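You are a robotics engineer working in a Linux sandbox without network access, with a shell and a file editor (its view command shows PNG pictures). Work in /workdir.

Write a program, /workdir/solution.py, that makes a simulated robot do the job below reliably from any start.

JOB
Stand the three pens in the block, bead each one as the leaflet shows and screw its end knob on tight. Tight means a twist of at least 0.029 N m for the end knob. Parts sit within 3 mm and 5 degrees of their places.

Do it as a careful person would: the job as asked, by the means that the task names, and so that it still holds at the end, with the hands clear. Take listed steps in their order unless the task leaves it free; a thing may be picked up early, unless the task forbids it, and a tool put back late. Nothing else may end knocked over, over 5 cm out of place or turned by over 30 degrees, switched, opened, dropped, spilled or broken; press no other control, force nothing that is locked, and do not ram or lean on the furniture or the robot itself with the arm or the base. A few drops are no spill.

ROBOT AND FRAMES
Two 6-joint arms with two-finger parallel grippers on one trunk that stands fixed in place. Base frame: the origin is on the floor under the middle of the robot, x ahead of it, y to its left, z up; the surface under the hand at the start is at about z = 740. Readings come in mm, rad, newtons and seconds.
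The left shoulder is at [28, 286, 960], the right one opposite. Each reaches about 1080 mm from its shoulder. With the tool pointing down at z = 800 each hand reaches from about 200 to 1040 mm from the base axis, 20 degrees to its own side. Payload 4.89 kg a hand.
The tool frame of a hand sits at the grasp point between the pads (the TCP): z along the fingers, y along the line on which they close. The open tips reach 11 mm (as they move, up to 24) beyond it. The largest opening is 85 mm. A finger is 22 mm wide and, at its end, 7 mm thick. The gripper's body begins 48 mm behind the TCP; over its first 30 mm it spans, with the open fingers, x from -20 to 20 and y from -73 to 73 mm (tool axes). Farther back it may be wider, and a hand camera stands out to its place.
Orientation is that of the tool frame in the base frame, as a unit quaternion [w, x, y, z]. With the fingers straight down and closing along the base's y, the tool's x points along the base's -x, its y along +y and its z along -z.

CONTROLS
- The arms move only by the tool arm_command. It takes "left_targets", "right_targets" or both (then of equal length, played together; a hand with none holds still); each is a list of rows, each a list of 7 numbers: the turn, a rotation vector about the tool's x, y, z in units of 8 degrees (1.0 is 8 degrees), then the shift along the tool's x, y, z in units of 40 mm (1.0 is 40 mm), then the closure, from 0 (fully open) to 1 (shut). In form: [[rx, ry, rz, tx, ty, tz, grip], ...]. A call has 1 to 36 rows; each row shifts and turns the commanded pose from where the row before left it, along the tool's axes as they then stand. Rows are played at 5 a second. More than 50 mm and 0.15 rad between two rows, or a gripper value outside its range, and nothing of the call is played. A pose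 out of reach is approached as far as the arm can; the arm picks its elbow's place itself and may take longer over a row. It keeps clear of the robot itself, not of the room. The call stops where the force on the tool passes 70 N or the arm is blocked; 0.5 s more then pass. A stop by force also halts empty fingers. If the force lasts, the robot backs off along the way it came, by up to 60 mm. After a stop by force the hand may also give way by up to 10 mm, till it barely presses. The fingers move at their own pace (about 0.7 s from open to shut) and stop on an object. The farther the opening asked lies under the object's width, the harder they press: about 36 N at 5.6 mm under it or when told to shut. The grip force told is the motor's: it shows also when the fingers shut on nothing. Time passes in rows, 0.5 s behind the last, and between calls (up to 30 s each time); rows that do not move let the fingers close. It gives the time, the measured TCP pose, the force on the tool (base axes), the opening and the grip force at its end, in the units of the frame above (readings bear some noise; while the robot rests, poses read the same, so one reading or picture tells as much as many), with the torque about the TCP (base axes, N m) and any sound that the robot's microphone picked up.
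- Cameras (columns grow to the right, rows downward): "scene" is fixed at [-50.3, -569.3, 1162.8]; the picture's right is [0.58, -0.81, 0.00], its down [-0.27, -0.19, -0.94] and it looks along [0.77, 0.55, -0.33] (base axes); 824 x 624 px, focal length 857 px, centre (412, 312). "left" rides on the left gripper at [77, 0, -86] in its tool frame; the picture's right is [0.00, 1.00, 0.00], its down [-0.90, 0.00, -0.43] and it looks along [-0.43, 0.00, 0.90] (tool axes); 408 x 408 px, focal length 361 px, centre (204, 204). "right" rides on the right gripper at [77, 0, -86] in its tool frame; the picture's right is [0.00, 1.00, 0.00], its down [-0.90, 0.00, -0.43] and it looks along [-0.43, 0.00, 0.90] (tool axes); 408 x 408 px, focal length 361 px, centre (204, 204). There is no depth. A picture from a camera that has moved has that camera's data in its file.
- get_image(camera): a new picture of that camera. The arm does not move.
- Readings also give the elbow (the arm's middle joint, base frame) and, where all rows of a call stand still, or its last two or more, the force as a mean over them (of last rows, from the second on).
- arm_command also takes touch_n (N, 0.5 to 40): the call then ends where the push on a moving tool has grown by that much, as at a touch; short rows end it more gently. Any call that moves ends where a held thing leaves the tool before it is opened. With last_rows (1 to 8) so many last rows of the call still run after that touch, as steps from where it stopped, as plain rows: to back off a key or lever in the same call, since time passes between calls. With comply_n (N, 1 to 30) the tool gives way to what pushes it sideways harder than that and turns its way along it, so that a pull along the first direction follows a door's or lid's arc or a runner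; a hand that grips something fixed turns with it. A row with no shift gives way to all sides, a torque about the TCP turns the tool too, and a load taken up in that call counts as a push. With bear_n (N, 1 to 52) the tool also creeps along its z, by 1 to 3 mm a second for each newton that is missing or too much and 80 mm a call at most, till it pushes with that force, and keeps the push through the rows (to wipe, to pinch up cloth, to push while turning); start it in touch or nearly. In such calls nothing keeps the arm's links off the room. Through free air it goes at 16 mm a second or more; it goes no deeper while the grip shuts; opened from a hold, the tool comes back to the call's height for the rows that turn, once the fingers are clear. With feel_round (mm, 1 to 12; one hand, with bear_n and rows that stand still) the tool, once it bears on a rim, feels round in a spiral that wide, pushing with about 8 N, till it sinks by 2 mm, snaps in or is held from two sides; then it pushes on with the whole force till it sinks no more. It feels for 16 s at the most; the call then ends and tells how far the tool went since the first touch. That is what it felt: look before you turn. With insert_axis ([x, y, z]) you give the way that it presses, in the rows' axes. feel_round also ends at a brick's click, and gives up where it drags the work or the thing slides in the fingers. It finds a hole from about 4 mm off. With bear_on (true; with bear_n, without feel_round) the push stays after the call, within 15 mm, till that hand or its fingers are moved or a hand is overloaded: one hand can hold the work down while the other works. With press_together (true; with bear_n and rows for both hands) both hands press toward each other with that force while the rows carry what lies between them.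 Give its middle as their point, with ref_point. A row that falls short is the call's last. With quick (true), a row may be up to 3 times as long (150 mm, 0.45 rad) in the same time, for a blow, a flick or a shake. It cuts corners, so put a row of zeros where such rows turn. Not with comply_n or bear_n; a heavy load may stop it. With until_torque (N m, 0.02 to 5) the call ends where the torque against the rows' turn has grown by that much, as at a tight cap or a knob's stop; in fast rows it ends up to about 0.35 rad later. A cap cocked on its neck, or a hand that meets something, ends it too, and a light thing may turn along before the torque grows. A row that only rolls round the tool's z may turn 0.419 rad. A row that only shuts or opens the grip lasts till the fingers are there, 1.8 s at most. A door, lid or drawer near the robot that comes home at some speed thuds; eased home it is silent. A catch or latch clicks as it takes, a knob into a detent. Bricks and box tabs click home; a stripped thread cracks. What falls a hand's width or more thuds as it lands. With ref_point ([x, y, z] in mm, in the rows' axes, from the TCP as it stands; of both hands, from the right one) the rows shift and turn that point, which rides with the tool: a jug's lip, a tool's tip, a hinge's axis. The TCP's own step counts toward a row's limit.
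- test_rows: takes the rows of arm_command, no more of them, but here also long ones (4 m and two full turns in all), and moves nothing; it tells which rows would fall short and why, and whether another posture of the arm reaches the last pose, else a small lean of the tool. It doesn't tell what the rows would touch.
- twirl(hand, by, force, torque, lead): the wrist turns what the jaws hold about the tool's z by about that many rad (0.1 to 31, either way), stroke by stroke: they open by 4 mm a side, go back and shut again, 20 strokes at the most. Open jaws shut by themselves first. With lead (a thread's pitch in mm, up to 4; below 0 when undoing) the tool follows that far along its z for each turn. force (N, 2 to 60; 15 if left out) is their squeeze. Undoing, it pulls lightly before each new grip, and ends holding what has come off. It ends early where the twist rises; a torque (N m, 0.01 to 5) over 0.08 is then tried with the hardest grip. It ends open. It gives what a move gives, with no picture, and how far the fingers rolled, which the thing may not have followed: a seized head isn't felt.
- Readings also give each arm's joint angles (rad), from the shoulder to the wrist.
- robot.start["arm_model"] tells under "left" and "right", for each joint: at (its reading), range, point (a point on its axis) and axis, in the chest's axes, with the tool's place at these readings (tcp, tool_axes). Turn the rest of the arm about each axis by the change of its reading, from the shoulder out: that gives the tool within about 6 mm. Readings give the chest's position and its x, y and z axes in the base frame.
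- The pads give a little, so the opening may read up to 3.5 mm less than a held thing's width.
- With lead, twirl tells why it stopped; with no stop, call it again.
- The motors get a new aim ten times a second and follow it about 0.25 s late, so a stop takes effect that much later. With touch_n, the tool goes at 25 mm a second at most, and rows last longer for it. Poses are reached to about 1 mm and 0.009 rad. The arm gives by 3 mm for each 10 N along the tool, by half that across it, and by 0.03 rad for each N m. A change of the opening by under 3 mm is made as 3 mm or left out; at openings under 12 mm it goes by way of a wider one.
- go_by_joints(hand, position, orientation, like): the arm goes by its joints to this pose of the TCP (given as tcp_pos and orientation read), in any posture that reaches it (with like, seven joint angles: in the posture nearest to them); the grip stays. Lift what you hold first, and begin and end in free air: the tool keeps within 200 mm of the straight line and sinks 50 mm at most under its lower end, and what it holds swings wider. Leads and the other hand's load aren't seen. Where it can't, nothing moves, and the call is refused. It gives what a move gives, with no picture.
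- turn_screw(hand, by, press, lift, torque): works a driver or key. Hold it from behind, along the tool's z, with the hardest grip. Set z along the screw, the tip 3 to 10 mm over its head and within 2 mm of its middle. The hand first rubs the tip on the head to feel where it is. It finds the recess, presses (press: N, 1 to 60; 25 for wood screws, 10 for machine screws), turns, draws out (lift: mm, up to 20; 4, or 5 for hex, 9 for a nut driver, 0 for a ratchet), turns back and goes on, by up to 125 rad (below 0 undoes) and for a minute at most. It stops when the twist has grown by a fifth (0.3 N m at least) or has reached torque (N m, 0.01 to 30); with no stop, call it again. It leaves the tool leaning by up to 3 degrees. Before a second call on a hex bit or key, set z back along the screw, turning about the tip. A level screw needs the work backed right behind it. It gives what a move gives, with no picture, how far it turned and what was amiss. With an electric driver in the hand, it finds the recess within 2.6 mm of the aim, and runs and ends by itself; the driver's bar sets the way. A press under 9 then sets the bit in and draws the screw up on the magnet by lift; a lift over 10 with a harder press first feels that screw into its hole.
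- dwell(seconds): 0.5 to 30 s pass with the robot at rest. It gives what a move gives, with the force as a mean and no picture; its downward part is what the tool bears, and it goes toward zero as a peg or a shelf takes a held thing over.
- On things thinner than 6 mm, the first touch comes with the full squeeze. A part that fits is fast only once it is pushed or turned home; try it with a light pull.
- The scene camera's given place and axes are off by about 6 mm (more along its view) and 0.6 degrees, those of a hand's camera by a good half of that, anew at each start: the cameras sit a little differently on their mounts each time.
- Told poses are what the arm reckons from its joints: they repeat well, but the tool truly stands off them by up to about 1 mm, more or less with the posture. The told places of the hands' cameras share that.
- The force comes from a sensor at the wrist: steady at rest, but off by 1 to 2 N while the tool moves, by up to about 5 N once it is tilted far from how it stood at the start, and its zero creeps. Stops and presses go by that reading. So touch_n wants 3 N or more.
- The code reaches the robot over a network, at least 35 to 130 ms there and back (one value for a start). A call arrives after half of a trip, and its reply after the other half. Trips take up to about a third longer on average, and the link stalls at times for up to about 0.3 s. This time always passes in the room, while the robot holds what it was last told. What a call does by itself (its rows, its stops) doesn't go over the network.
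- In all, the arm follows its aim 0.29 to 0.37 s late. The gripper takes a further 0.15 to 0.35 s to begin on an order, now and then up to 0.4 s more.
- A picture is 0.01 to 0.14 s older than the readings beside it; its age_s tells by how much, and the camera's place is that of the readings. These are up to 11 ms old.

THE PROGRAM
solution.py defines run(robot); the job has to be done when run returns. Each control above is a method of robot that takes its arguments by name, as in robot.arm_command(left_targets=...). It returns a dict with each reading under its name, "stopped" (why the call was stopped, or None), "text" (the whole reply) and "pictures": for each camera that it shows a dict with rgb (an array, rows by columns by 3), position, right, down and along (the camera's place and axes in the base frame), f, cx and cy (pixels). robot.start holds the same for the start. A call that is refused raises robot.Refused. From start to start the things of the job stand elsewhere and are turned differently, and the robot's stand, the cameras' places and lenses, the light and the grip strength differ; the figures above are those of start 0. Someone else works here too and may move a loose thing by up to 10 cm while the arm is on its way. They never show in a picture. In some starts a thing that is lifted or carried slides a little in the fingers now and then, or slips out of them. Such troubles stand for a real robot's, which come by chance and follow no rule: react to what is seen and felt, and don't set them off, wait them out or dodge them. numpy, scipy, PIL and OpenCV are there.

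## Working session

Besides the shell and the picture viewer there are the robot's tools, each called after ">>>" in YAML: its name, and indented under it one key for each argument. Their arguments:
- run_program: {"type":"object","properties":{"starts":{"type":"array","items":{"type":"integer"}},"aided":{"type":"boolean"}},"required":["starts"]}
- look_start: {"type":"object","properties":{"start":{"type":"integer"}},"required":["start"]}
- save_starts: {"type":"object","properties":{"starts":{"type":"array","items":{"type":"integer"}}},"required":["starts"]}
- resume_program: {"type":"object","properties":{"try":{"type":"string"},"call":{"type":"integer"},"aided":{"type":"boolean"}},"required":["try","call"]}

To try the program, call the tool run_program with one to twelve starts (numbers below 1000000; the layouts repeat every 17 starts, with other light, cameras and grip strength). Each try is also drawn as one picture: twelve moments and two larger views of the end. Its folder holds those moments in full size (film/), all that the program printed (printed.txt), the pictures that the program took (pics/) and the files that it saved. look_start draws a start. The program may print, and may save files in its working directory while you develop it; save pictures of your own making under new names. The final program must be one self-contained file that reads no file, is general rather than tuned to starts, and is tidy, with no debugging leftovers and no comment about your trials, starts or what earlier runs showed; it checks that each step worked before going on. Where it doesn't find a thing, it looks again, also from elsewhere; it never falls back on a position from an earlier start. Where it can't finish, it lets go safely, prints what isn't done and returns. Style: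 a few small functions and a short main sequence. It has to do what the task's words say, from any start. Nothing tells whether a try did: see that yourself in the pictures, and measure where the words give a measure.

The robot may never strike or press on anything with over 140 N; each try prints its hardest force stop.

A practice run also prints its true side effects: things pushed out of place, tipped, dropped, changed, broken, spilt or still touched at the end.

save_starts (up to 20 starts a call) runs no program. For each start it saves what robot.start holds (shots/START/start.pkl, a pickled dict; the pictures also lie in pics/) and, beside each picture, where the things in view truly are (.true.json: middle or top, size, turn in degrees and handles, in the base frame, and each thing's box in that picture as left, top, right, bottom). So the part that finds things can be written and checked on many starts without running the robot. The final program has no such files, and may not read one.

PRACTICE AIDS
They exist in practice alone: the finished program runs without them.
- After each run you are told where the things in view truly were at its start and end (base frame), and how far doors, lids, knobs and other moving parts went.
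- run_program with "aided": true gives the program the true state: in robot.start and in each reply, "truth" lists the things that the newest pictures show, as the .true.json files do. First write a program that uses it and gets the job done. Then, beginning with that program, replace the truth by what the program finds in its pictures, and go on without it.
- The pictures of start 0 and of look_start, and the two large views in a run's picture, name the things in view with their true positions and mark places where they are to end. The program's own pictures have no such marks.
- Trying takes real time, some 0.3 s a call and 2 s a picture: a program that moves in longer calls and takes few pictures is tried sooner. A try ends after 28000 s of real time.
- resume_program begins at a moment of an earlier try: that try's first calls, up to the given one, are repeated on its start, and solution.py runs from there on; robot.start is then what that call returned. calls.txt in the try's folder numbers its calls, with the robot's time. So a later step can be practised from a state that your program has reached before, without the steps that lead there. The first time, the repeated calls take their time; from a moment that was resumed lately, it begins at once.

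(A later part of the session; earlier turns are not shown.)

View /workdir/runs/039_start120/film.png

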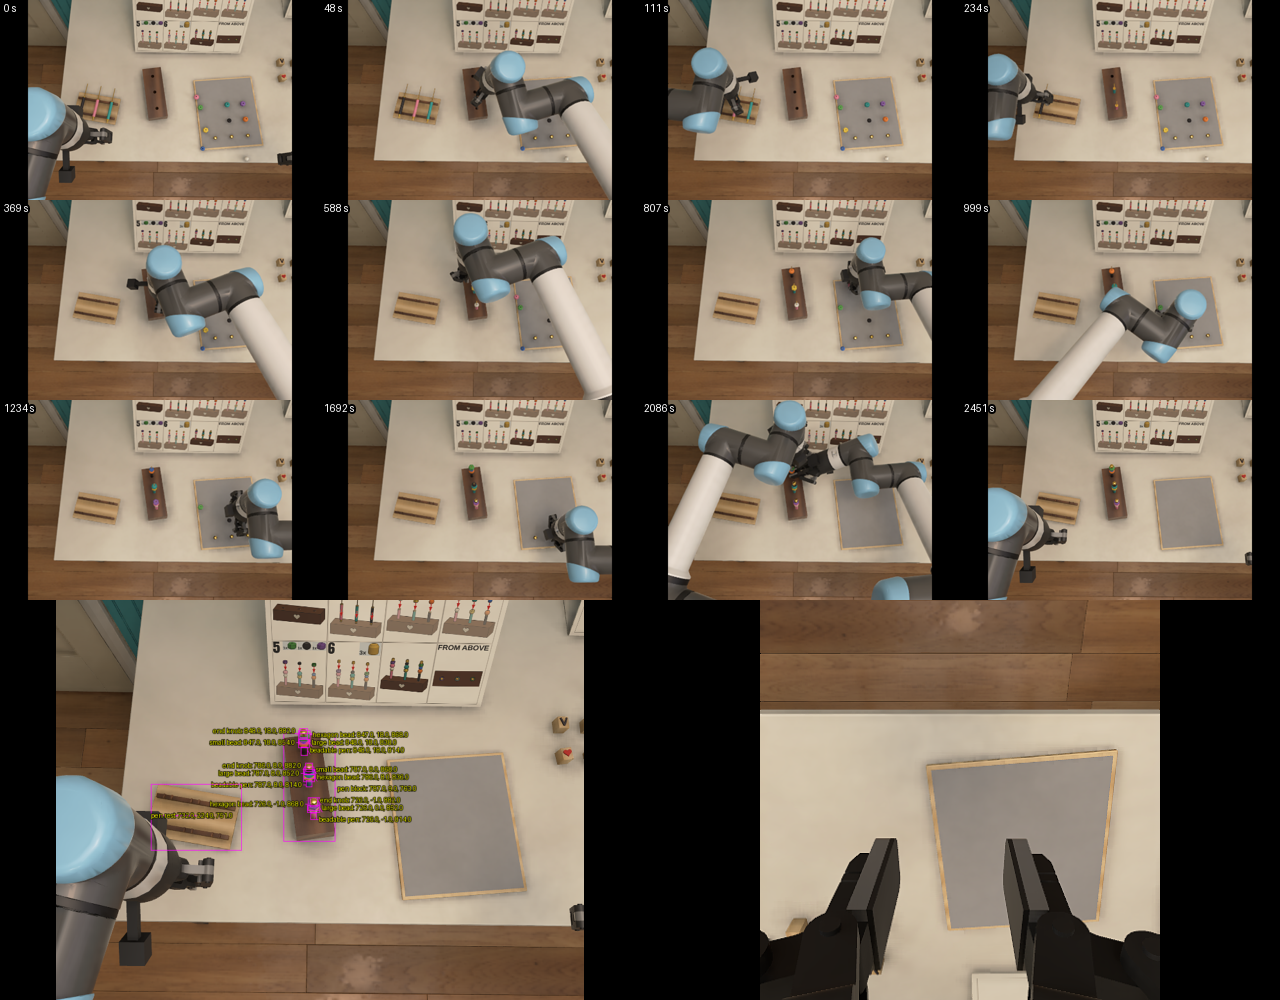

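>>> run_program:
  starts: [128,129,130,131,132,133,134,135,136,137,138,139]
  aided: false

```text
start 128: the program ran to its end; ended at 2972 s after 1323 calls; force stops 0; side effects: none; picture: runs/040_start128/film.png
truly, at the start (base frame, mm): pen block middle [664.0, -29.0, 763.0], turned 180.0 degrees; beadable pen middle [676.0, 184.0, 761.0], turned -68.0 degrees; small bead middle [686.0, -378.0, 755.0], turned 85.0 degrees; large bead middle [498.0, -197.0, 757.0], turned -171.0 degrees; hexagon bead middle [615.0, -376.0, 755.0], turned 144.0 degrees; beadable pen middle [696.0, 135.0, 761.0], turned -68.0 degrees; hexagon bead middle [699.0, -220.0, 755.0], turned -106.0 degrees; large bead middle [632.0, -313.0, 757.0], turned 85.0 degrees; small bead middle [478.0, -328.0, 755.0], turned -60.0 degrees; beadable pen middle [656.0, 232.0, 761.0], turned -68.0 degrees; large bead middle [543.0, -351.0, 757.0], turned -149.0 degrees; small bead middle [551.0, -231.0, 755.0], turned -24.0 degrees; hexagon bead middle [692.0, -318.0, 755.0], turned 85.0 degrees; end knob middle [518.0, -243.0, 755.0], turned 85.0 degrees; end knob middle [513.0, -302.0, 755.0], turned 85.0 degrees; end knob middle [507.0, -362.0, 755.0], turned 85.0 degrees
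truly, at the end (base frame, mm): pen block middle [664.0, -29.0, 763.0], turned 180.0 degrees; beadable pen middle [725.0, -29.0, 814.0], turned -134.0 degrees; small bead middle [724.0, -30.0, 836.0], turned -31.0 degrees; large bead middle [724.0, -29.0, 852.0], turned 129.0 degrees; hexagon bead middle [724.0, -29.0, 868.0], turned -140.0 degrees; beadable pen middle [663.0, -29.0, 814.0], turned -113.0 degrees; hexagon bead middle [663.0, -29.0, 836.0], turned -84.0 degrees; large bead middle [663.0, -29.0, 852.0], turned 151.0 degrees; small bead middle [663.0, -29.0, 868.0], turned -74.0 degrees; beadable pen middle [601.0, -29.0, 814.0], turned -131.0 degrees; large bead middle [601.0, -29.0, 838.0], turned -36.0 degrees; small bead middle [601.0, -29.0, 854.0], turned -34.0 degrees; hexagon bead middle [601.0, -30.0, 868.0], turned 162.0 degrees; end knob middle [724.0, -29.0, 882.0], turned 119.0 degrees; end knob middle [663.0, -29.0, 882.0], turned 102.0 degrees; end knob middle [601.0, -29.0, 882.0], turned -52.0 degrees
Mishap: the white bead has turned in the fingers
Mishap: the white bead has turned in the fingers
Mishap: the pink bead has turned in the fingers
Mishap: the black bead has turned in the fingers
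Mishap: the right arm stopped in row 8 (right hand): the held thing left the tool; the commanded pose is now the measured one
Mishap: the brass part has slid in the fingers

start 129: the program ran to its end; ended at 2141 s after 930 calls; force stops 0; side effects: none; picture: runs/040_start129/film.png
truly, at the start (base frame, mm): pen block middle [608.0, -77.0, 763.0], turned 37.0 degrees; beadable pen middle [590.0, 139.0, 761.0], turned -121.0 degrees; small bead middle [586.0, -360.0, 755.0], turned 180.0 degrees; large bead middle [598.0, -150.0, 750.0], turned 7.0 degrees; hexagon bead middle [556.0, -369.0, 755.0], turned 89.0 degrees; beadable pen middle [563.0, 94.0, 761.0], turned -121.0 degrees; hexagon bead middle [469.0, -298.0, 755.0], turned -99.0 degrees; large bead middle [557.0, -309.0, 757.0], turned 89.0 degrees; small bead middle [383.0, -222.0, 747.0], turned -73.0 degrees; beadable pen middle [617.0, 183.0, 761.0], turned -121.0 degrees; large bead middle [471.0, -374.0, 757.0], turned 29.0 degrees; small bead middle [471.0, -199.0, 755.0], turned -71.0 degrees; hexagon bead middle [607.0, -271.0, 755.0], turned 66.0 degrees; end knob middle [438.0, -247.0, 755.0], turned 89.0 degrees; end knob middle [437.0, -307.0, 755.0], turned 89.0 degrees; end knob middle [436.0, -367.0, 755.0], turned 89.0 degrees
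truly, at the end (base frame, mm): pen block middle [608.0, -77.0, 763.0], turned 37.0 degrees; beadable pen middle [558.0, -115.0, 814.0], turned -131.0 degrees; small bead middle [558.0, -115.0, 836.0], turned -50.0 degrees; large bead middle [558.0, -115.0, 852.0], turned -97.0 degrees; hexagon bead middle [558.0, -116.0, 868.0], turned 154.0 degrees; beadable pen middle [608.0, -78.0, 814.0], turned -130.0 degrees; hexagon bead middle [608.0, -78.0, 836.0], turned -79.0 degrees; large bead middle [607.0, -78.0, 852.0], turned 156.0 degrees; small bead middle [607.0, -78.0, 868.0], turned 80.0 degrees; beadable pen middle [657.0, -40.0, 814.0], turned -153.0 degrees; large bead middle [657.0, -41.0, 838.0], turned 49.0 degrees; small bead middle [657.0, -41.0, 854.0], turned -47.0 degrees; hexagon bead middle [657.0, -41.0, 868.0], turned 91.0 degrees; end knob middle [558.0, -116.0, 882.0], turned 130.0 degrees; end knob middle [607.0, -78.0, 882.0], turned 115.0 degrees; end knob middle [657.0, -41.0, 882.0], turned 129.0 degrees
Mishap: the yellow has moved

start 130: the program ran to its end; ended at 2205 s after 938 calls; force stops 0; side effects: none; picture: runs/040_start130/film.png
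truly, at the start (base frame, mm): pen block middle [729.0, -69.0, 763.0], turned 35.0 degrees; beadable pen middle [676.0, 129.0, 761.0], turned -109.0 degrees; small bead middle [654.0, -334.0, 755.0], turned 160.0 degrees; large bead middle [712.0, -255.0, 757.0], turned 86.0 degrees; hexagon bead middle [703.0, -375.0, 755.0], turned 86.0 degrees; beadable pen middle [659.0, 79.0, 761.0], turned -109.0 degrees; hexagon bead middle [771.0, -234.0, 755.0], turned 40.0 degrees; large bead middle [584.0, -270.0, 757.0], turned 91.0 degrees; small bead middle [544.0, -196.0, 747.0], turned 134.0 degrees; beadable pen middle [693.0, 178.0, 761.0], turned -109.0 degrees; large bead middle [548.0, -351.0, 757.0], turned -17.0 degrees; small bead middle [761.0, -277.0, 755.0], turned 119.0 degrees; hexagon bead middle [631.0, -287.0, 755.0], turned -62.0 degrees; end knob middle [627.0, -182.0, 747.0], turned 63.0 degrees; end knob middle [588.0, -306.0, 755.0], turned 86.0 degrees; end knob middle [583.0, -366.0, 755.0], turned 86.0 degrees
truly, at the end (base frame, mm): pen block middle [730.0, -68.0, 763.0], turned 35.0 degrees; beadable pen middle [679.0, -102.0, 814.0], turned -131.0 degrees; large bead middle [679.0, -101.0, 852.0], turned 137.0 degrees; hexagon bead middle [679.0, -101.0, 868.0], turned 153.0 degrees; beadable pen middle [731.0, -68.0, 814.0], turned -140.0 degrees; hexagon bead middle [731.0, -68.0, 836.0], turned 95.0 degrees; large bead middle [731.0, -68.0, 852.0], turned 139.0 degrees; small bead middle [731.0, -68.0, 868.0], turned -160.0 degrees; beadable pen middle [780.0, -32.0, 814.0], turned -143.0 degrees; large bead middle [781.0, -33.0, 838.0], turned -62.0 degrees; hexagon bead middle [780.0, -33.0, 868.0], turned -20.0 degrees;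 end knob middle [780.0, -33.0, 882.0], turned -24.0 degrees; end knob middle [679.0, -101.0, 882.0], turned 108.0 degrees; end knob middle [731.0, -68.0, 882.0], turned 114.0 degrees; pen rest middle [661.0, 135.0, 751.0], turned -109.0 degrees; bead board middle [683.0, -313.0, 744.0], turned -94.0 degrees

start 131: the program ran to its end; ended at 2097 s after 874 calls; force stops 0; side effects: none; picture: runs/040_start131/film.png
truly, at the start (base frame, mm): pen block middle [683.0, 15.0, 763.0], turned -31.0 degrees; beadable pen middle [696.0, 236.0, 761.0], turned -84.0 degrees; small bead middle [659.0, -253.0, 755.0], turned -132.0 degrees; large bead middle [595.0, -112.0, 757.0], turned 94.0 degrees; hexagon bead middle [477.0, -244.0, 747.0], turned -109.0 degrees; beadable pen middle [701.0, 183.0, 761.0], turned -84.0 degrees; hexagon bead middle [513.0, -202.0, 755.0], turned -139.0 degrees; large bead middle [670.0, -210.0, 757.0], turned 93.0 degrees; small bead middle [610.0, -213.0, 755.0], turned 93.0 degrees; beadable pen middle [691.0, 288.0, 761.0], turned -84.0 degrees; large bead middle [612.0, -273.0, 757.0], turned 93.0 degrees; small bead middle [538.0, -126.0, 755.0], turned -74.0 degrees; hexagon bead middle [719.0, -177.0, 755.0], turned -161.0 degrees; end knob middle [547.0, -156.0, 755.0], turned 93.0 degrees; end knob middle [550.0, -216.0, 755.0], turned 93.0 degrees; end knob middle [552.0, -276.0, 755.0], turned 93.0 degrees
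truly, at the end (base frame, mm): pen block middle [682.0, 15.0, 763.0], turned -32.0 degrees; beadable pen middle [630.0, 48.0, 814.0], turned -114.0 degrees; small bead middle [630.0, 48.0, 836.0], turned -59.0 degrees; large bead middle [629.0, 48.0, 852.0], turned 154.0 degrees; hexagon bead middle [630.0, 47.0, 868.0], turned -72.0 degrees; beadable pen middle [683.0, 16.0, 814.0], turned -38.0 degrees; hexagon bead middle [684.0, 16.0, 836.0], turned 104.0 degrees; large bead middle [684.0, 16.0, 852.0], turned 146.0 degrees; small bead middle [683.0, 16.0, 868.0], turned 149.0 degrees; beadable pen middle [735.0, -17.0, 814.0], turned -54.0 degrees; large bead middle [735.0, -17.0, 838.0], turned 145.0 degrees; small bead middle [735.0, -17.0, 854.0], turned -18.0 degrees; hexagon bead middle [734.0, -17.0, 868.0], turned -79.0 degrees; end knob middle [734.0, -17.0, 882.0], turned 111.0 degrees; end knob middle [683.0, 16.0, 882.0], turned 91.0 degrees; end knob middle [630.0, 47.0, 882.0], turned 137.0 degrees

start 132: the program ran to its end; ended at 2024 s after 871 calls; force stops 0; side effects: none; picture: runs/040_start132/film.png
truly, at the start (base frame, mm): pen block middle [589.0, 71.0, 763.0], turned -162.0 degrees; beadable pen middle [585.0, 267.0, 761.0], turned -100.0 degrees; small bead middle [605.0, -284.0, 755.0], turned -90.0 degrees; large bead middle [464.0, -137.0, 757.0], turned 114.0 degrees; hexagon bead middle [550.0, -275.0, 755.0], turned 90.0 degrees; beadable pen middle [576.0, 214.0, 761.0], turned -100.0 degrees; hexagon bead middle [522.0, -180.0, 755.0], turned -150.0 degrees; large bead middle [550.0, -215.0, 757.0], turned 90.0 degrees; small bead middle [490.0, -215.0, 755.0], turned 90.0 degrees; beadable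 pen middle [594.0, 318.0, 761.0], turned -100.0 degrees; large bead middle [516.0, -281.0, 757.0], turned 94.0 degrees; small bead middle [570.0, -56.0, 747.0], turned 47.0 degrees; hexagon bead middle [375.0, -238.0, 749.0], turned -87.0 degrees; end knob middle [419.0, -144.0, 755.0], turned 42.0 degrees; end knob middle [430.0, -215.0, 755.0], turned 90.0 degrees; end knob middle [430.0, -275.0, 755.0], turned 90.0 degrees
truly, at the end (base frame, mm): pen block middle [586.0, 70.0, 763.0], turned -162.0 degrees; beadable pen middle [645.0, 87.0, 814.0], turned -114.0 degrees; small bead middle [646.0, 87.0, 836.0], turned -29.0 degrees; large bead middle [646.0, 87.0, 852.0], turned 158.0 degrees; hexagon bead middle [645.0, 87.0, 868.0], turned 170.0 degrees; beadable pen middle [587.0, 69.0, 814.0], turned -114.0 degrees; hexagon bead middle [587.0, 69.0, 836.0], turned -77.0 degrees; large bead middle [587.0, 69.0, 852.0], turned 151.0 degrees; small bead middle [587.0, 69.0, 868.0], turned 154.0 degrees; beadable pen middle [527.0, 49.0, 814.0], turned -125.0 degrees; large bead middle [527.0, 49.0, 838.0], turned -108.0 degrees; small bead middle [527.0, 49.0, 854.0], turned 98.0 degrees; hexagon bead middle [527.0, 48.0, 868.0], turned 178.0 degrees; end knob middle [527.0, 48.0, 882.0], turned 77.0 degrees; end knob middle [645.0, 87.0, 882.0], turned 153.0 degrees; end knob middle [587.0, 69.0, 882.0], turned 110.0 degrees

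start 133: the program ran to its end; ended at 1919 s after 846 calls; force stops 0; side effects: none; picture: runs/040_start133/film.png
truly, at the start (base frame, mm): pen block middle [665.0, 167.0, 763.0], turned 179.0 degrees; beadable pen middle [662.0, 336.0, 761.0], turned -92.0 degrees; small bead middle [648.0, -178.0, 755.0], turned 85.0 degrees; large bead middle [582.0, -54.0, 757.0], turned 76.0 degrees; hexagon bead middle [589.0, -173.0, 755.0], turned 85.0 degrees; beadable pen middle [660.0, 283.0, 761.0], turned -92.0 degrees; hexagon bead middle [647.0, 13.0, 749.0], turned 180.0 degrees; large bead middle [551.0, -121.0, 757.0], turned -168.0 degrees; small bead middle [510.0, -113.0, 755.0], turned -117.0 degrees; beadable pen middle [664.0, 388.0, 761.0], turned -92.0 degrees; large bead middle [529.0, -168.0, 757.0], turned 85.0 degrees; small bead middle [528.0, -3.0, 755.0], turned 137.0 degrees; hexagon bead middle [586.0, -7.0, 755.0], turned 162.0 degrees; end knob middle [491.0, -17.0, 755.0], turned -124.0 degrees; end knob middle [474.0, -103.0, 755.0], turned 85.0 degrees; end knob middle [469.0, -162.0, 755.0], turned 85.0 degrees
truly, at the end (base frame, mm): pen block middle [667.0, 167.0, 763.0], turned 179.0 degrees; beadable pen middle [729.0, 166.0, 814.0], turned -131.0 degrees; small bead middle [728.0, 166.0, 836.0], turned 155.0 degrees; large bead middle [728.0, 167.0, 852.0], turned 135.0 degrees; hexagon bead middle [728.0, 167.0, 868.0], turned 126.0 degrees; beadable pen middle [667.0, 166.0, 814.0], turned -97.0 degrees; hexagon bead middle [667.0, 166.0, 836.0], turned -69.0 degrees; large bead middle [668.0, 166.0, 852.0], turned -106.0 degrees; small bead middle [667.0, 166.0, 868.0], turned -62.0 degrees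; beadable pen middle [605.0, 168.0, 814.0], turned -114.0 degrees; large bead middle [605.0, 167.0, 838.0], turned 165.0 degrees; small bead middle [605.0, 167.0, 854.0], turned 146.0 degrees; hexagon bead middle [605.0, 167.0, 868.0], turned -124.0 degrees; end knob middle [605.0, 167.0, 882.0], turned -81.0 degrees; end knob middle [667.0, 166.0, 882.0], turned 111.0 degrees; end knob middle [728.0, 166.0, 882.0], turned 135.0 degrees

start 134: the program ran to its end; ended at 1846 s after 804 calls; force stops 0; side effects: none; picture: runs/040_start134/film.png
truly, at the start (base frame, mm): pen block middle [688.0, 89.0, 763.0], turned -113.0 degrees; beadable pen middle [713.0, 303.0, 761.0], turned -94.0 degrees; small bead middle [706.0, -208.0, 755.0], turned -129.0 degrees; large bead middle [697.0, -64.0, 757.0], turned -130.0 degrees; hexagon bead middle [657.0, -219.0, 755.0], turned 88.0 degrees; beadable pen middle [710.0, 250.0, 761.0], turned -94.0 degrees; hexagon bead middle [556.0, -56.0, 755.0], turned -171.0 degrees; large bead middle [659.0, -159.0, 757.0], turned 88.0 degrees; small bead middle [574.0, -169.0, 755.0], turned -23.0 degrees; beadable pen middle [717.0, 354.0, 761.0], turned -94.0 degrees; large bead middle [597.0, -217.0, 757.0], turned 88.0 degrees; small bead middle [629.0, -75.0, 755.0], turned -164.0 degrees; hexagon bead middle [488.0, -167.0, 749.0], turned 85.0 degrees; end knob middle [542.0, -94.0, 755.0], turned 88.0 degrees; end knob middle [539.0, -154.0, 755.0], turned 88.0 degrees; end knob middle [537.0, -214.0, 755.0], turned 88.0 degrees
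truly, at the end (base frame, mm): pen block middle [687.0, 89.0, 763.0], turned -114.0 degrees; beadable pen middle [712.0, 146.0, 814.0], turned -111.0 degrees; small bead middle [712.0, 146.0, 836.0], turned -42.0 degrees; large bead middle [711.0, 146.0, 852.0], turned -84.0 degrees; hexagon bead middle [711.0, 147.0, 868.0], turned 175.0 degrees; beadable pen middle [688.0, 89.0, 814.0], turned -95.0 degrees; hexagon bead middle [687.0, 89.0, 836.0], turned -70.0 degrees; large bead middle [688.0, 89.0, 852.0], turned 144.0 degrees; small bead middle [687.0, 89.0, 868.0], turned 35.0 degrees; beadable pen middle [662.0, 32.0, 814.0], turned -118.0 degrees; large bead middle [662.0, 31.0, 838.0], turned 145.0 degrees; small bead middle [662.0, 31.0, 854.0], turned -124.0 degrees; hexagon bead middle [662.0, 31.0, 868.0], turned -19.0 degrees; end knob middle [688.0, 89.0, 882.0], turned 86.0 degrees; end knob middle [711.0, 146.0, 882.0], turned 120.0 degrees; end knob middle [662.0, 31.0, 882.0], turned 128.0 degrees

start 135: the program ran to its end; ended at 2558 s after 1084 calls; force stops 0; side effects: none; picture: runs/040_start135/film.png
truly, at the start (base frame, mm): pen block middle [753.0, -57.0, 763.0], turned -155.0 degrees; beadable pen middle [751.0, 243.0, 761.0], turned -54.0 degrees; small bead middle [578.0, -308.0, 747.0], turned -142.0 degrees; large bead middle [570.0, -171.0, 749.0], turned 76.0 degrees; hexagon bead middle [728.0, -331.0, 755.0], turned -165.0 degrees; beadable pen middle [783.0, 200.0, 761.0], turned -54.0 degrees; hexagon bead middle [780.0, -188.0, 755.0], turned -98.0 degrees; large bead middle [750.0, -266.0, 757.0], turned 92.0 degrees; small bead middle [690.0, -268.0, 755.0], turned 92.0 degrees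; beadable pen middle [721.0, 285.0, 761.0], turned -54.0 degrees; large bead middle [692.0, -328.0, 757.0], turned 92.0 degrees; small bead middle [741.0, -183.0, 755.0], turned 16.0 degrees; hexagon bead middle [784.0, -322.0, 755.0], turned 53.0 degrees; end knob middle [627.0, -210.0, 755.0], turned 92.0 degrees; end knob middle [630.0, -270.0, 755.0], turned 92.0 degrees; end knob middle [629.0, -322.0, 755.0], turned 180.0 degrees
truly, at the end (base frame, mm): pen block middle [752.0, -56.0, 763.0], turned -155.0 degrees; beadable pen middle [809.0, -30.0, 814.0], turned -113.0 degrees; small bead middle [809.0, -30.0, 836.0], turned -62.0 degrees; large bead middle [809.0, -30.0, 852.0], turned 29.0 degrees; hexagon bead middle [809.0, -30.0, 868.0], turned -82.0 degrees; beadable pen middle [752.0, -57.0, 814.0], turned -127.0 degrees; hexagon bead middle [752.0, -56.0, 836.0], turned -83.0 degrees; large bead middle [752.0, -57.0, 852.0], turned 53.0 degrees; small bead middle [752.0, -57.0, 868.0], turned 142.0 degrees; beadable pen middle [696.0, -84.0, 814.0], turned -128.0 degrees; large bead middle [696.0, -85.0, 838.0], turned 18.0 degrees; small bead middle [696.0, -84.0, 854.0], turned 68.0 degrees; hexagon bead middle [695.0, -85.0, 868.0], turned 96.0 degrees; end knob middle [696.0, -85.0, 882.0], turned 122.0 degrees; end knob middle [752.0, -57.0, 882.0], turned 104.0 degrees; end knob middle [809.0, -30.0, 882.0], turned -139.0 degrees
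Mishap: the orange part does not go onto the black pen
Mishap: the teal bead has turned in the fingers

start 136: the program ran to its end; ended at 2768 s after 1160 calls; force stops 0; side effects: none; picture: runs/040_start136/film.png
truly, at the start (base frame, mm): pen block middle [653.0, -18.0, 763.0], turned 166.0 degrees; beadable pen middle [674.0, 267.0, 761.0], turned -95.0 degrees; small bead middle [631.0, -261.0, 755.0], turned -70.0 degrees; large bead middle [495.0, -174.0, 757.0], turned 115.0 degrees; hexagon bead middle [581.0, -282.0, 755.0], turned 91.0 degrees; beadable pen middle [669.0, 214.0, 761.0], turned -95.0 degrees; hexagon bead middle [651.0, -120.0, 755.0], turned -128.0 degrees; large bead middle [581.0, -222.0, 757.0], turned 91.0 degrees; small bead middle [495.0, -213.0, 755.0], turned -108.0 degrees; beadable pen middle [679.0, 319.0, 761.0], turned -95.0 degrees; large bead middle [516.0, -273.0, 757.0], turned 33.0 degrees; small bead middle [567.0, -90.0, 748.0], turned 106.0 degrees; hexagon bead middle [494.0, -128.0, 755.0], turned -160.0 degrees; end knob middle [460.0, -163.0, 755.0], turned 91.0 degrees; end knob middle [461.0, -223.0, 755.0], turned 91.0 degrees; end knob middle [461.0, -283.0, 755.0], turned 91.0 degrees
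truly, at the end (base frame, mm): pen block middle [652.0, -17.0, 763.0], turned 166.0 degrees; beadable pen middle [712.0, -32.0, 814.0], turned -144.0 degrees; small bead middle [711.0, -31.0, 836.0], turned -8.0 degrees; large bead middle [711.0, -31.0, 852.0], turned 144.0 degrees; beadable pen middle [651.0, -17.0, 814.0], turned -126.0 degrees; hexagon bead middle [651.0, -17.0, 836.0], turned 165.0 degrees; large bead middle [651.0, -17.0, 852.0], turned 154.0 degrees; small bead middle [651.0, -18.0, 868.0], turned -129.0 degrees; beadable pen middle [591.0, -3.0, 814.0], turned -130.0 degrees; large bead middle [591.0, -2.0, 838.0], turned 89.0 degrees; small bead middle [591.0, -3.0, 854.0], turned 30.0 degrees; hexagon bead middle [591.0, -3.0, 868.0], turned -134.0 degrees; end knob middle [651.0, -18.0, 882.0], turned 118.0 degrees; end knob middle [591.0, -3.0, 882.0], turned -152.0 degrees; pen rest middle [658.0, 270.0, 751.0], turned -96.0 degrees; bead board middle [555.0, -222.0, 744.0], turned -89.0 degrees
Mishap: the yellow part has slid in the fingers
Mishap: the purple part has slid in the fingers
Mishap: the brass part has slid in the fingers
Mishap: the brass part has slid in the fingers

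start 137: the program ran to its end; ended at 2237 s after 944 calls; force stops 0; side effects: none; picture: runs/040_start137/film.png
truly, at the start (base frame, mm): pen block middle [786.0, 7.0, 763.0], turned 8.0 degrees; beadable pen middle [748.0, 221.0, 761.0], turned -99.0 degrees; small bead middle [553.0, -325.0, 748.0], turned -89.0 degrees; large bead middle [778.0, -150.0, 757.0], turned -141.0 degrees; hexagon bead middle [755.0, -324.0, 755.0], turned 95.0 degrees; beadable pen middle [740.0, 168.0, 761.0], turned -99.0 degrees; hexagon bead middle [653.0, -181.0, 755.0], turned -22.0 degrees; large bead middle [750.0, -264.0, 757.0], turned 95.0 degrees; small bead middle [690.0, -270.0, 755.0], turned 95.0 degrees; beadable pen middle [757.0, 272.0, 761.0], turned -99.0 degrees; large bead middle [695.0, -329.0, 757.0], turned 95.0 degrees; small bead middle [586.0, -168.0, 755.0], turned -32.0 degrees; hexagon bead middle [738.0, -164.0, 755.0], turned -2.0 degrees; end knob middle [625.0, -215.0, 755.0], turned 95.0 degrees; end knob middle [630.0, -275.0, 755.0], turned 95.0 degrees; end knob middle [635.0, -335.0, 755.0], turned 95.0 degrees
truly, at the end (base frame, mm): pen block middle [788.0, 7.0, 763.0], turned 9.0 degrees; beadable pen middle [726.0, -3.0, 814.0], turned -128.0 degrees; small bead middle [726.0, -3.0, 836.0], turned -178.0 degrees; large bead middle [726.0, -3.0, 852.0], turned 61.0 degrees; hexagon bead middle [726.0, -4.0, 868.0], turned 163.0 degrees; beadable pen middle [787.0, 7.0, 814.0], turned -164.0 degrees; hexagon bead middle [787.0, 8.0, 836.0], turned 39.0 degrees; large bead middle [787.0, 7.0, 852.0], turned 148.0 degrees; small bead middle [787.0, 8.0, 868.0], turned 145.0 degrees; beadable pen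 middle [849.0, 16.0, 814.0], turned -176.0 degrees; large bead middle [849.0, 16.0, 838.0], turned 42.0 degrees; small bead middle [850.0, 16.0, 854.0], turned -71.0 degrees; hexagon bead middle [850.0, 16.0, 868.0], turned -61.0 degrees; end knob middle [849.0, 16.0, 882.0], turned 137.0 degrees; end knob middle [787.0, 7.0, 882.0], turned 119.0 degrees; end knob middle [726.0, -4.0, 882.0], turned 160.0 degrees

start 138: the program ran to its end; ended at 2081 s after 868 calls; force stops 0; side effects: none; picture: runs/040_start138/film.png
truly, at the start (base frame, mm): pen block middle [553.0, 67.0, 763.0], turned 40.0 degrees; beadable pen middle [548.0, 294.0, 761.0], turned -62.0 degrees; small bead middle [617.0, -279.0, 755.0], turned 86.0 degrees; large bead middle [512.0, -119.0, 757.0], turned 164.0 degrees; hexagon bead middle [558.0, -275.0, 755.0], turned 86.0 degrees; beadable pen middle [573.0, 248.0, 761.0], turned -62.0 degrees; hexagon bead middle [590.0, -173.0, 755.0], turned 130.0 degrees; large bead middle [561.0, -216.0, 757.0], turned 86.0 degrees; small bead middle [501.0, -212.0, 755.0], turned 86.0 degrees; beadable pen middle [523.0, 340.0, 761.0], turned -62.0 degrees; large bead middle [522.0, -279.0, 757.0], turned -30.0 degrees; small bead middle [396.0, -98.0, 747.0], turned -73.0 degrees; hexagon bead middle [476.0, -264.0, 755.0], turned 40.0 degrees; end knob middle [445.0, -148.0, 755.0], turned 86.0 degrees; end knob middle [442.0, -208.0, 755.0], turned 86.0 degrees; end knob middle [438.0, -268.0, 755.0], turned 86.0 degrees
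truly, at the end (base frame, mm): pen block middle [552.0, 66.0, 763.0], turned 40.0 degrees; beadable pen middle [504.0, 26.0, 814.0], turned -130.0 degrees; small bead middle [504.0, 26.0, 836.0], turned 152.0 degrees; large bead middle [504.0, 25.0, 852.0], turned -147.0 degrees; hexagon bead middle [504.0, 25.0, 868.0], turned 171.0 degrees; beadable pen middle [552.0, 65.0, 814.0], turned -129.0 degrees; hexagon bead middle [552.0, 65.0, 836.0], turned 170.0 degrees; large bead middle [551.0, 65.0, 852.0], turned 155.0 degrees; small bead middle [552.0, 65.0, 868.0], turned 156.0 degrees; beadable pen middle [599.0, 105.0, 814.0], turned -129.0 degrees; large bead middle [599.0, 105.0, 838.0], turned -18.0 degrees; small bead middle [600.0, 105.0, 854.0], turned -58.0 degrees; hexagon bead middle [599.0, 105.0, 868.0], turned 53.0 degrees; end knob middle [599.0, 104.0, 882.0], turned 126.0 degrees; end knob middle [552.0, 65.0, 882.0], turned 115.0 degrees; end knob middle [504.0, 25.0, 882.0], turned 138.0 degrees
Mishap: the fingers did not close on the orange

start 139: the program ran to its end; ended at 2919 s after 1265 calls; force stops 0; side effects: none; picture: runs/040_start139/film.png
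truly, at the start (base frame, mm): pen block middle [833.0, 110.0, 763.0], turned 96.0 degrees; beadable pen middle [769.0, 314.0, 761.0], turned -110.0 degrees; small bead middle [761.0, -233.0, 755.0], turned 174.0 degrees; large bead middle [578.0, -65.0, 757.0], turned -22.0 degrees; hexagon bead middle [726.0, -227.0, 755.0], turned 89.0 degrees; beadable pen middle [751.0, 264.0, 761.0], turned -110.0 degrees; hexagon bead middle [726.0, -37.0, 749.0], turned 173.0 degrees; large bead middle [725.0, -152.0, 757.0], turned 29.0 degrees; small bead middle [667.0, -166.0, 755.0], turned 89.0 degrees; beadable pen middle [787.0, 363.0, 761.0], turned -110.0 degrees; large bead middle [646.0, -221.0, 757.0], turned 168.0 degrees; small bead middle [647.0, -106.0, 755.0], turned -47.0 degrees; hexagon bead middle [680.0, -55.0, 755.0], turned -91.0 degrees; end knob middle [613.0, -76.0, 755.0], turned -32.0 degrees; end knob middle [607.0, -165.0, 755.0], turned 89.0 degrees; end knob middle [606.0, -225.0, 755.0], turned 89.0 degrees
truly, at the end (base frame, mm): pen block middle [833.0, 111.0, 763.0], turned 96.0 degrees; beadable pen middle [839.0, 49.0, 814.0], turned -114.0 degrees; small bead middle [839.0, 49.0, 836.0], turned -40.0 degrees; large bead middle [839.0, 48.0, 852.0], turned -26.0 degrees; hexagon bead middle [839.0, 48.0, 868.0], turned 60.0 degrees; beadable pen middle [832.0, 111.0, 814.0], turned -97.0 degrees; hexagon bead middle [832.0, 110.0, 836.0], turned 68.0 degrees; large bead middle [832.0, 110.0, 852.0], turned -104.0 degrees; small bead middle [832.0, 110.0, 868.0], turned 148.0 degrees; beadable pen middle [825.0, 172.0, 814.0], turned -114.0 degrees; large bead middle [825.0, 172.0, 838.0], turned -107.0 degrees; small bead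 middle [825.0, 172.0, 854.0], turned 27.0 degrees; hexagon bead middle [825.0, 172.0, 868.0], turned -109.0 degrees; end knob middle [825.0, 172.0, 882.0], turned 17.0 degrees; end knob middle [832.0, 110.0, 882.0], turned 117.0 degrees; end knob middle [839.0, 48.0, 882.0], turned 136.0 degrees
Mishap: the fingers did not close on the white
Mishap: the white bead has turned in the fingers
Mishap: the pink bead has turned in the fingers
Mishap: the teal part has slid in the fingers
```

```bash
cd /workdir && cmp solution.py runs/040_start136/solution.py && echo same && for s in 130 136; do ls runs/040_start$s runs/040_start$s/film; ls runs/040_start$s/pics | tail -8; done; grep -l "Not done" runs/040_start*/printed.txt; for s in $(seq 128 139); do echo "== $s"; cat runs/040_start$s/printed.txt; done
```

```text
same
runs/040_start130:
calls.txt
film
film.png
pics
printed.txt
solution.py

runs/040_start130/film:
00_0s.png
01_49s.png
02_109s.png
03_205s.png
04_318s.png
05_500s.png
06_732s.png
07_907s.png
08_1125s.png
09_1466s.png
10_1801s.png
11_2205s.png
993_right.json
993_right.png
995_right.json
995_right.png
997_right.json
997_right.png
999_right.json
999_right.png
runs/040_start136:
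calls.txt
film
film.png
pics
printed.txt
solution.py

runs/040_start136/film:
00_0s.png
01_51s.png
02_145s.png
03_242s.png
04_388s.png
05_610s.png
06_934s.png
07_1155s.png
08_1432s.png
09_1771s.png
10_2416s.png
11_2768s.png
984_right.json
984_right.png
986_right.json
986_right.png
988_right.json
988_right.png
990_right.json
990_right.png
== 128
Mishap: the white bead has turned in the fingers
Mishap: the white bead has turned in the fingers
Mishap: the pink bead has turned in the fingers
Mishap: the black bead has turned in the fingers
Mishap: the right arm stopped in row 8 (right hand): the held thing left the tool; the commanded pose is now the measured one
Mishap: the brass part has slid in the fingers
== 129
Mishap: the yellow has moved
== 130
== 131
== 132
== 133
== 134
== 135
Mishap: the orange part does not go onto the black pen
Mishap: the teal bead has turned in the fingers
== 136
Mishap: the yellow part has slid in the fingers
Mishap: the purple part has slid in the fingers
Mishap: the brass part has slid in the fingers
Mishap: the brass part has slid in the fingers
== 137
== 138
Mishap: the fingers did not close on the orange
== 139
Mishap: the fingers did not close on the white
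Mishap: the white bead has turned in the fingers
Mishap: the pink bead has turned in the fingers
Mishap: the teal part has slid in the fingers
```

View /workdir/runs/040_start136/film.png

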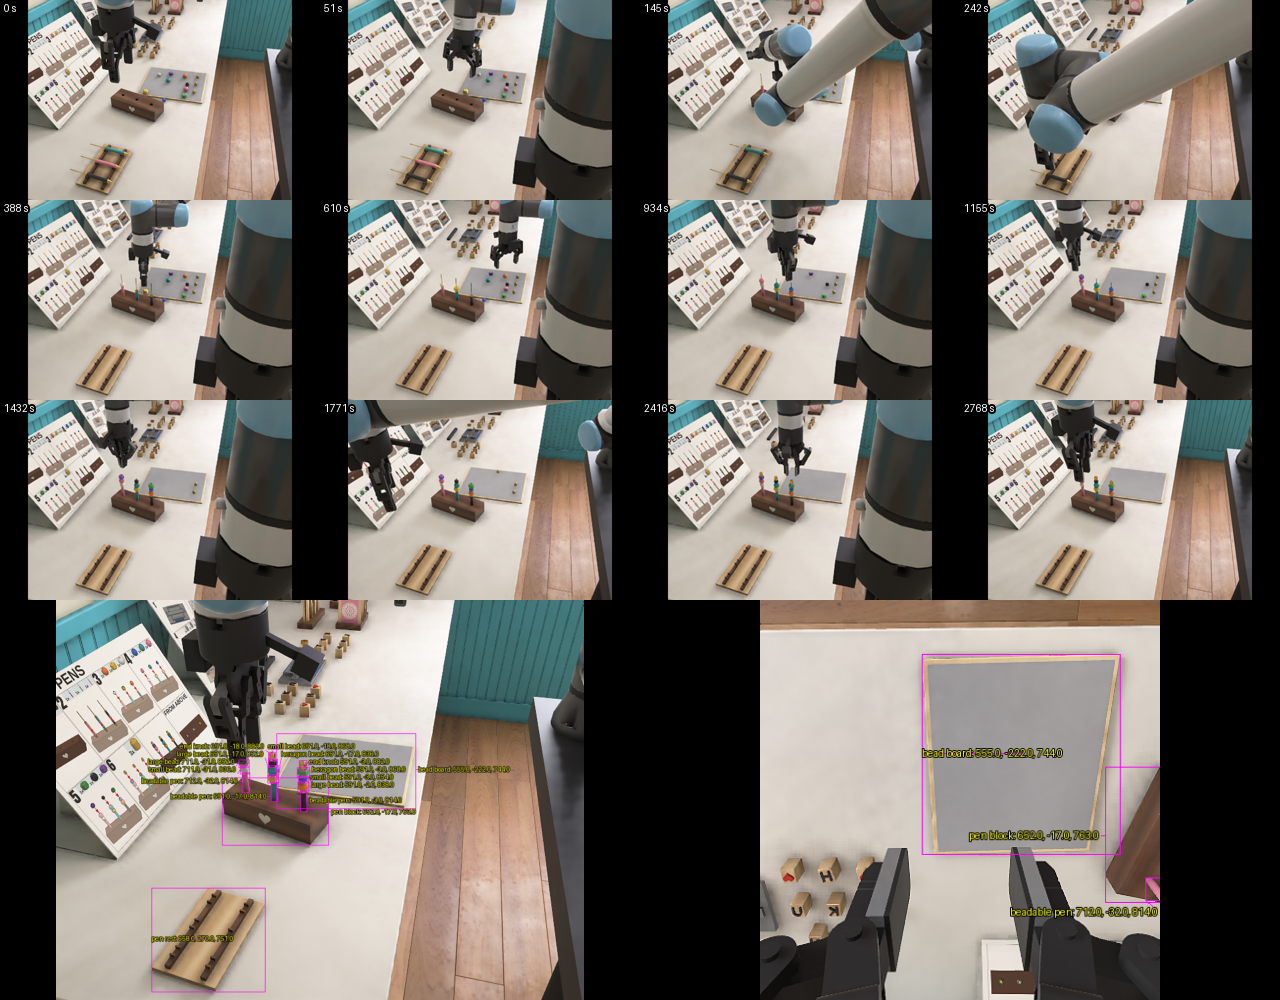

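View /workdir/runs/040_start130/film.png

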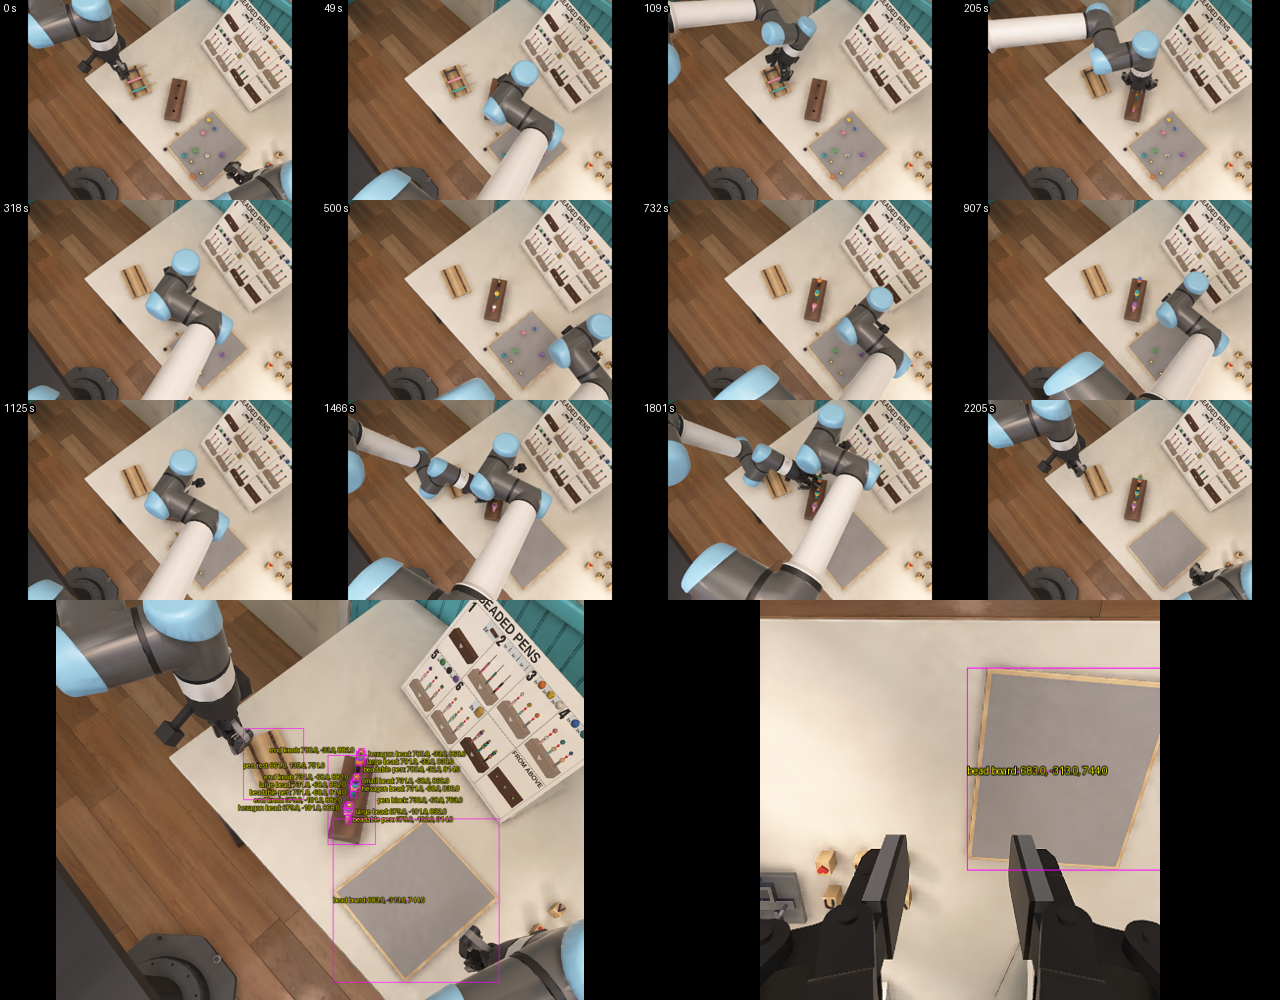

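```bash
cd /workdir && python - <<'E'
import glob,os,re
from PIL import Image, ImageDraw
def last(s,n):
    f=sorted(glob.glob(f'runs/040_start{s}/pics/*.png'),key=lambda p:int(os.path.basename(p).split('_')[0]))
    return f[-n:]
for name,starts in (('a',(130,136)),):
    im=Image.new('RGB',(408*3,408*2))
    for r,s in enumerate(starts):
        fs=last(s,9)
        for c,k in enumerate((3,4,5)):
            p=Image.open(fs[k]).convert('RGB'); ImageDraw.Draw(p).text((4,4),f'{s} {os.path.basename(fs[k])}',fill='red')
            im.paste(p,(408*c,408*r))
    im.save(f'v/end40_{name}.png')
im=Image.new('RGB',(340*4,340*3))
for i,s in enumerate(range(128,140)):
    p=Image.open(last(s,2)[0]).convert('RGB').resize((340,340)); ImageDraw.Draw(p).text((4,4),str(s),fill='red')
    im.paste(p,(340*(i%4),340*(i//4)))
im.save('v/end40_all.png')
E
head -5 runs/040_start128/calls.txt | cut -c1-250; for s in $(seq 128 139); do echo "== $s"; grep -iE "thud|crack|left the tool|click|sound|force" runs/040_start$s/calls.txt | cut -c1-220 | head -5; done
```

```text
1 2.5 s arm_command
2 3.3 s arm_command
3 5.8 s arm_command
4 5.9 s get_image
5 8.2 s arm_command
== 128
== 129
== 130
== 131
== 132
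== 133
== 134
== 135
== 136
== 137
== 138
== 139
```

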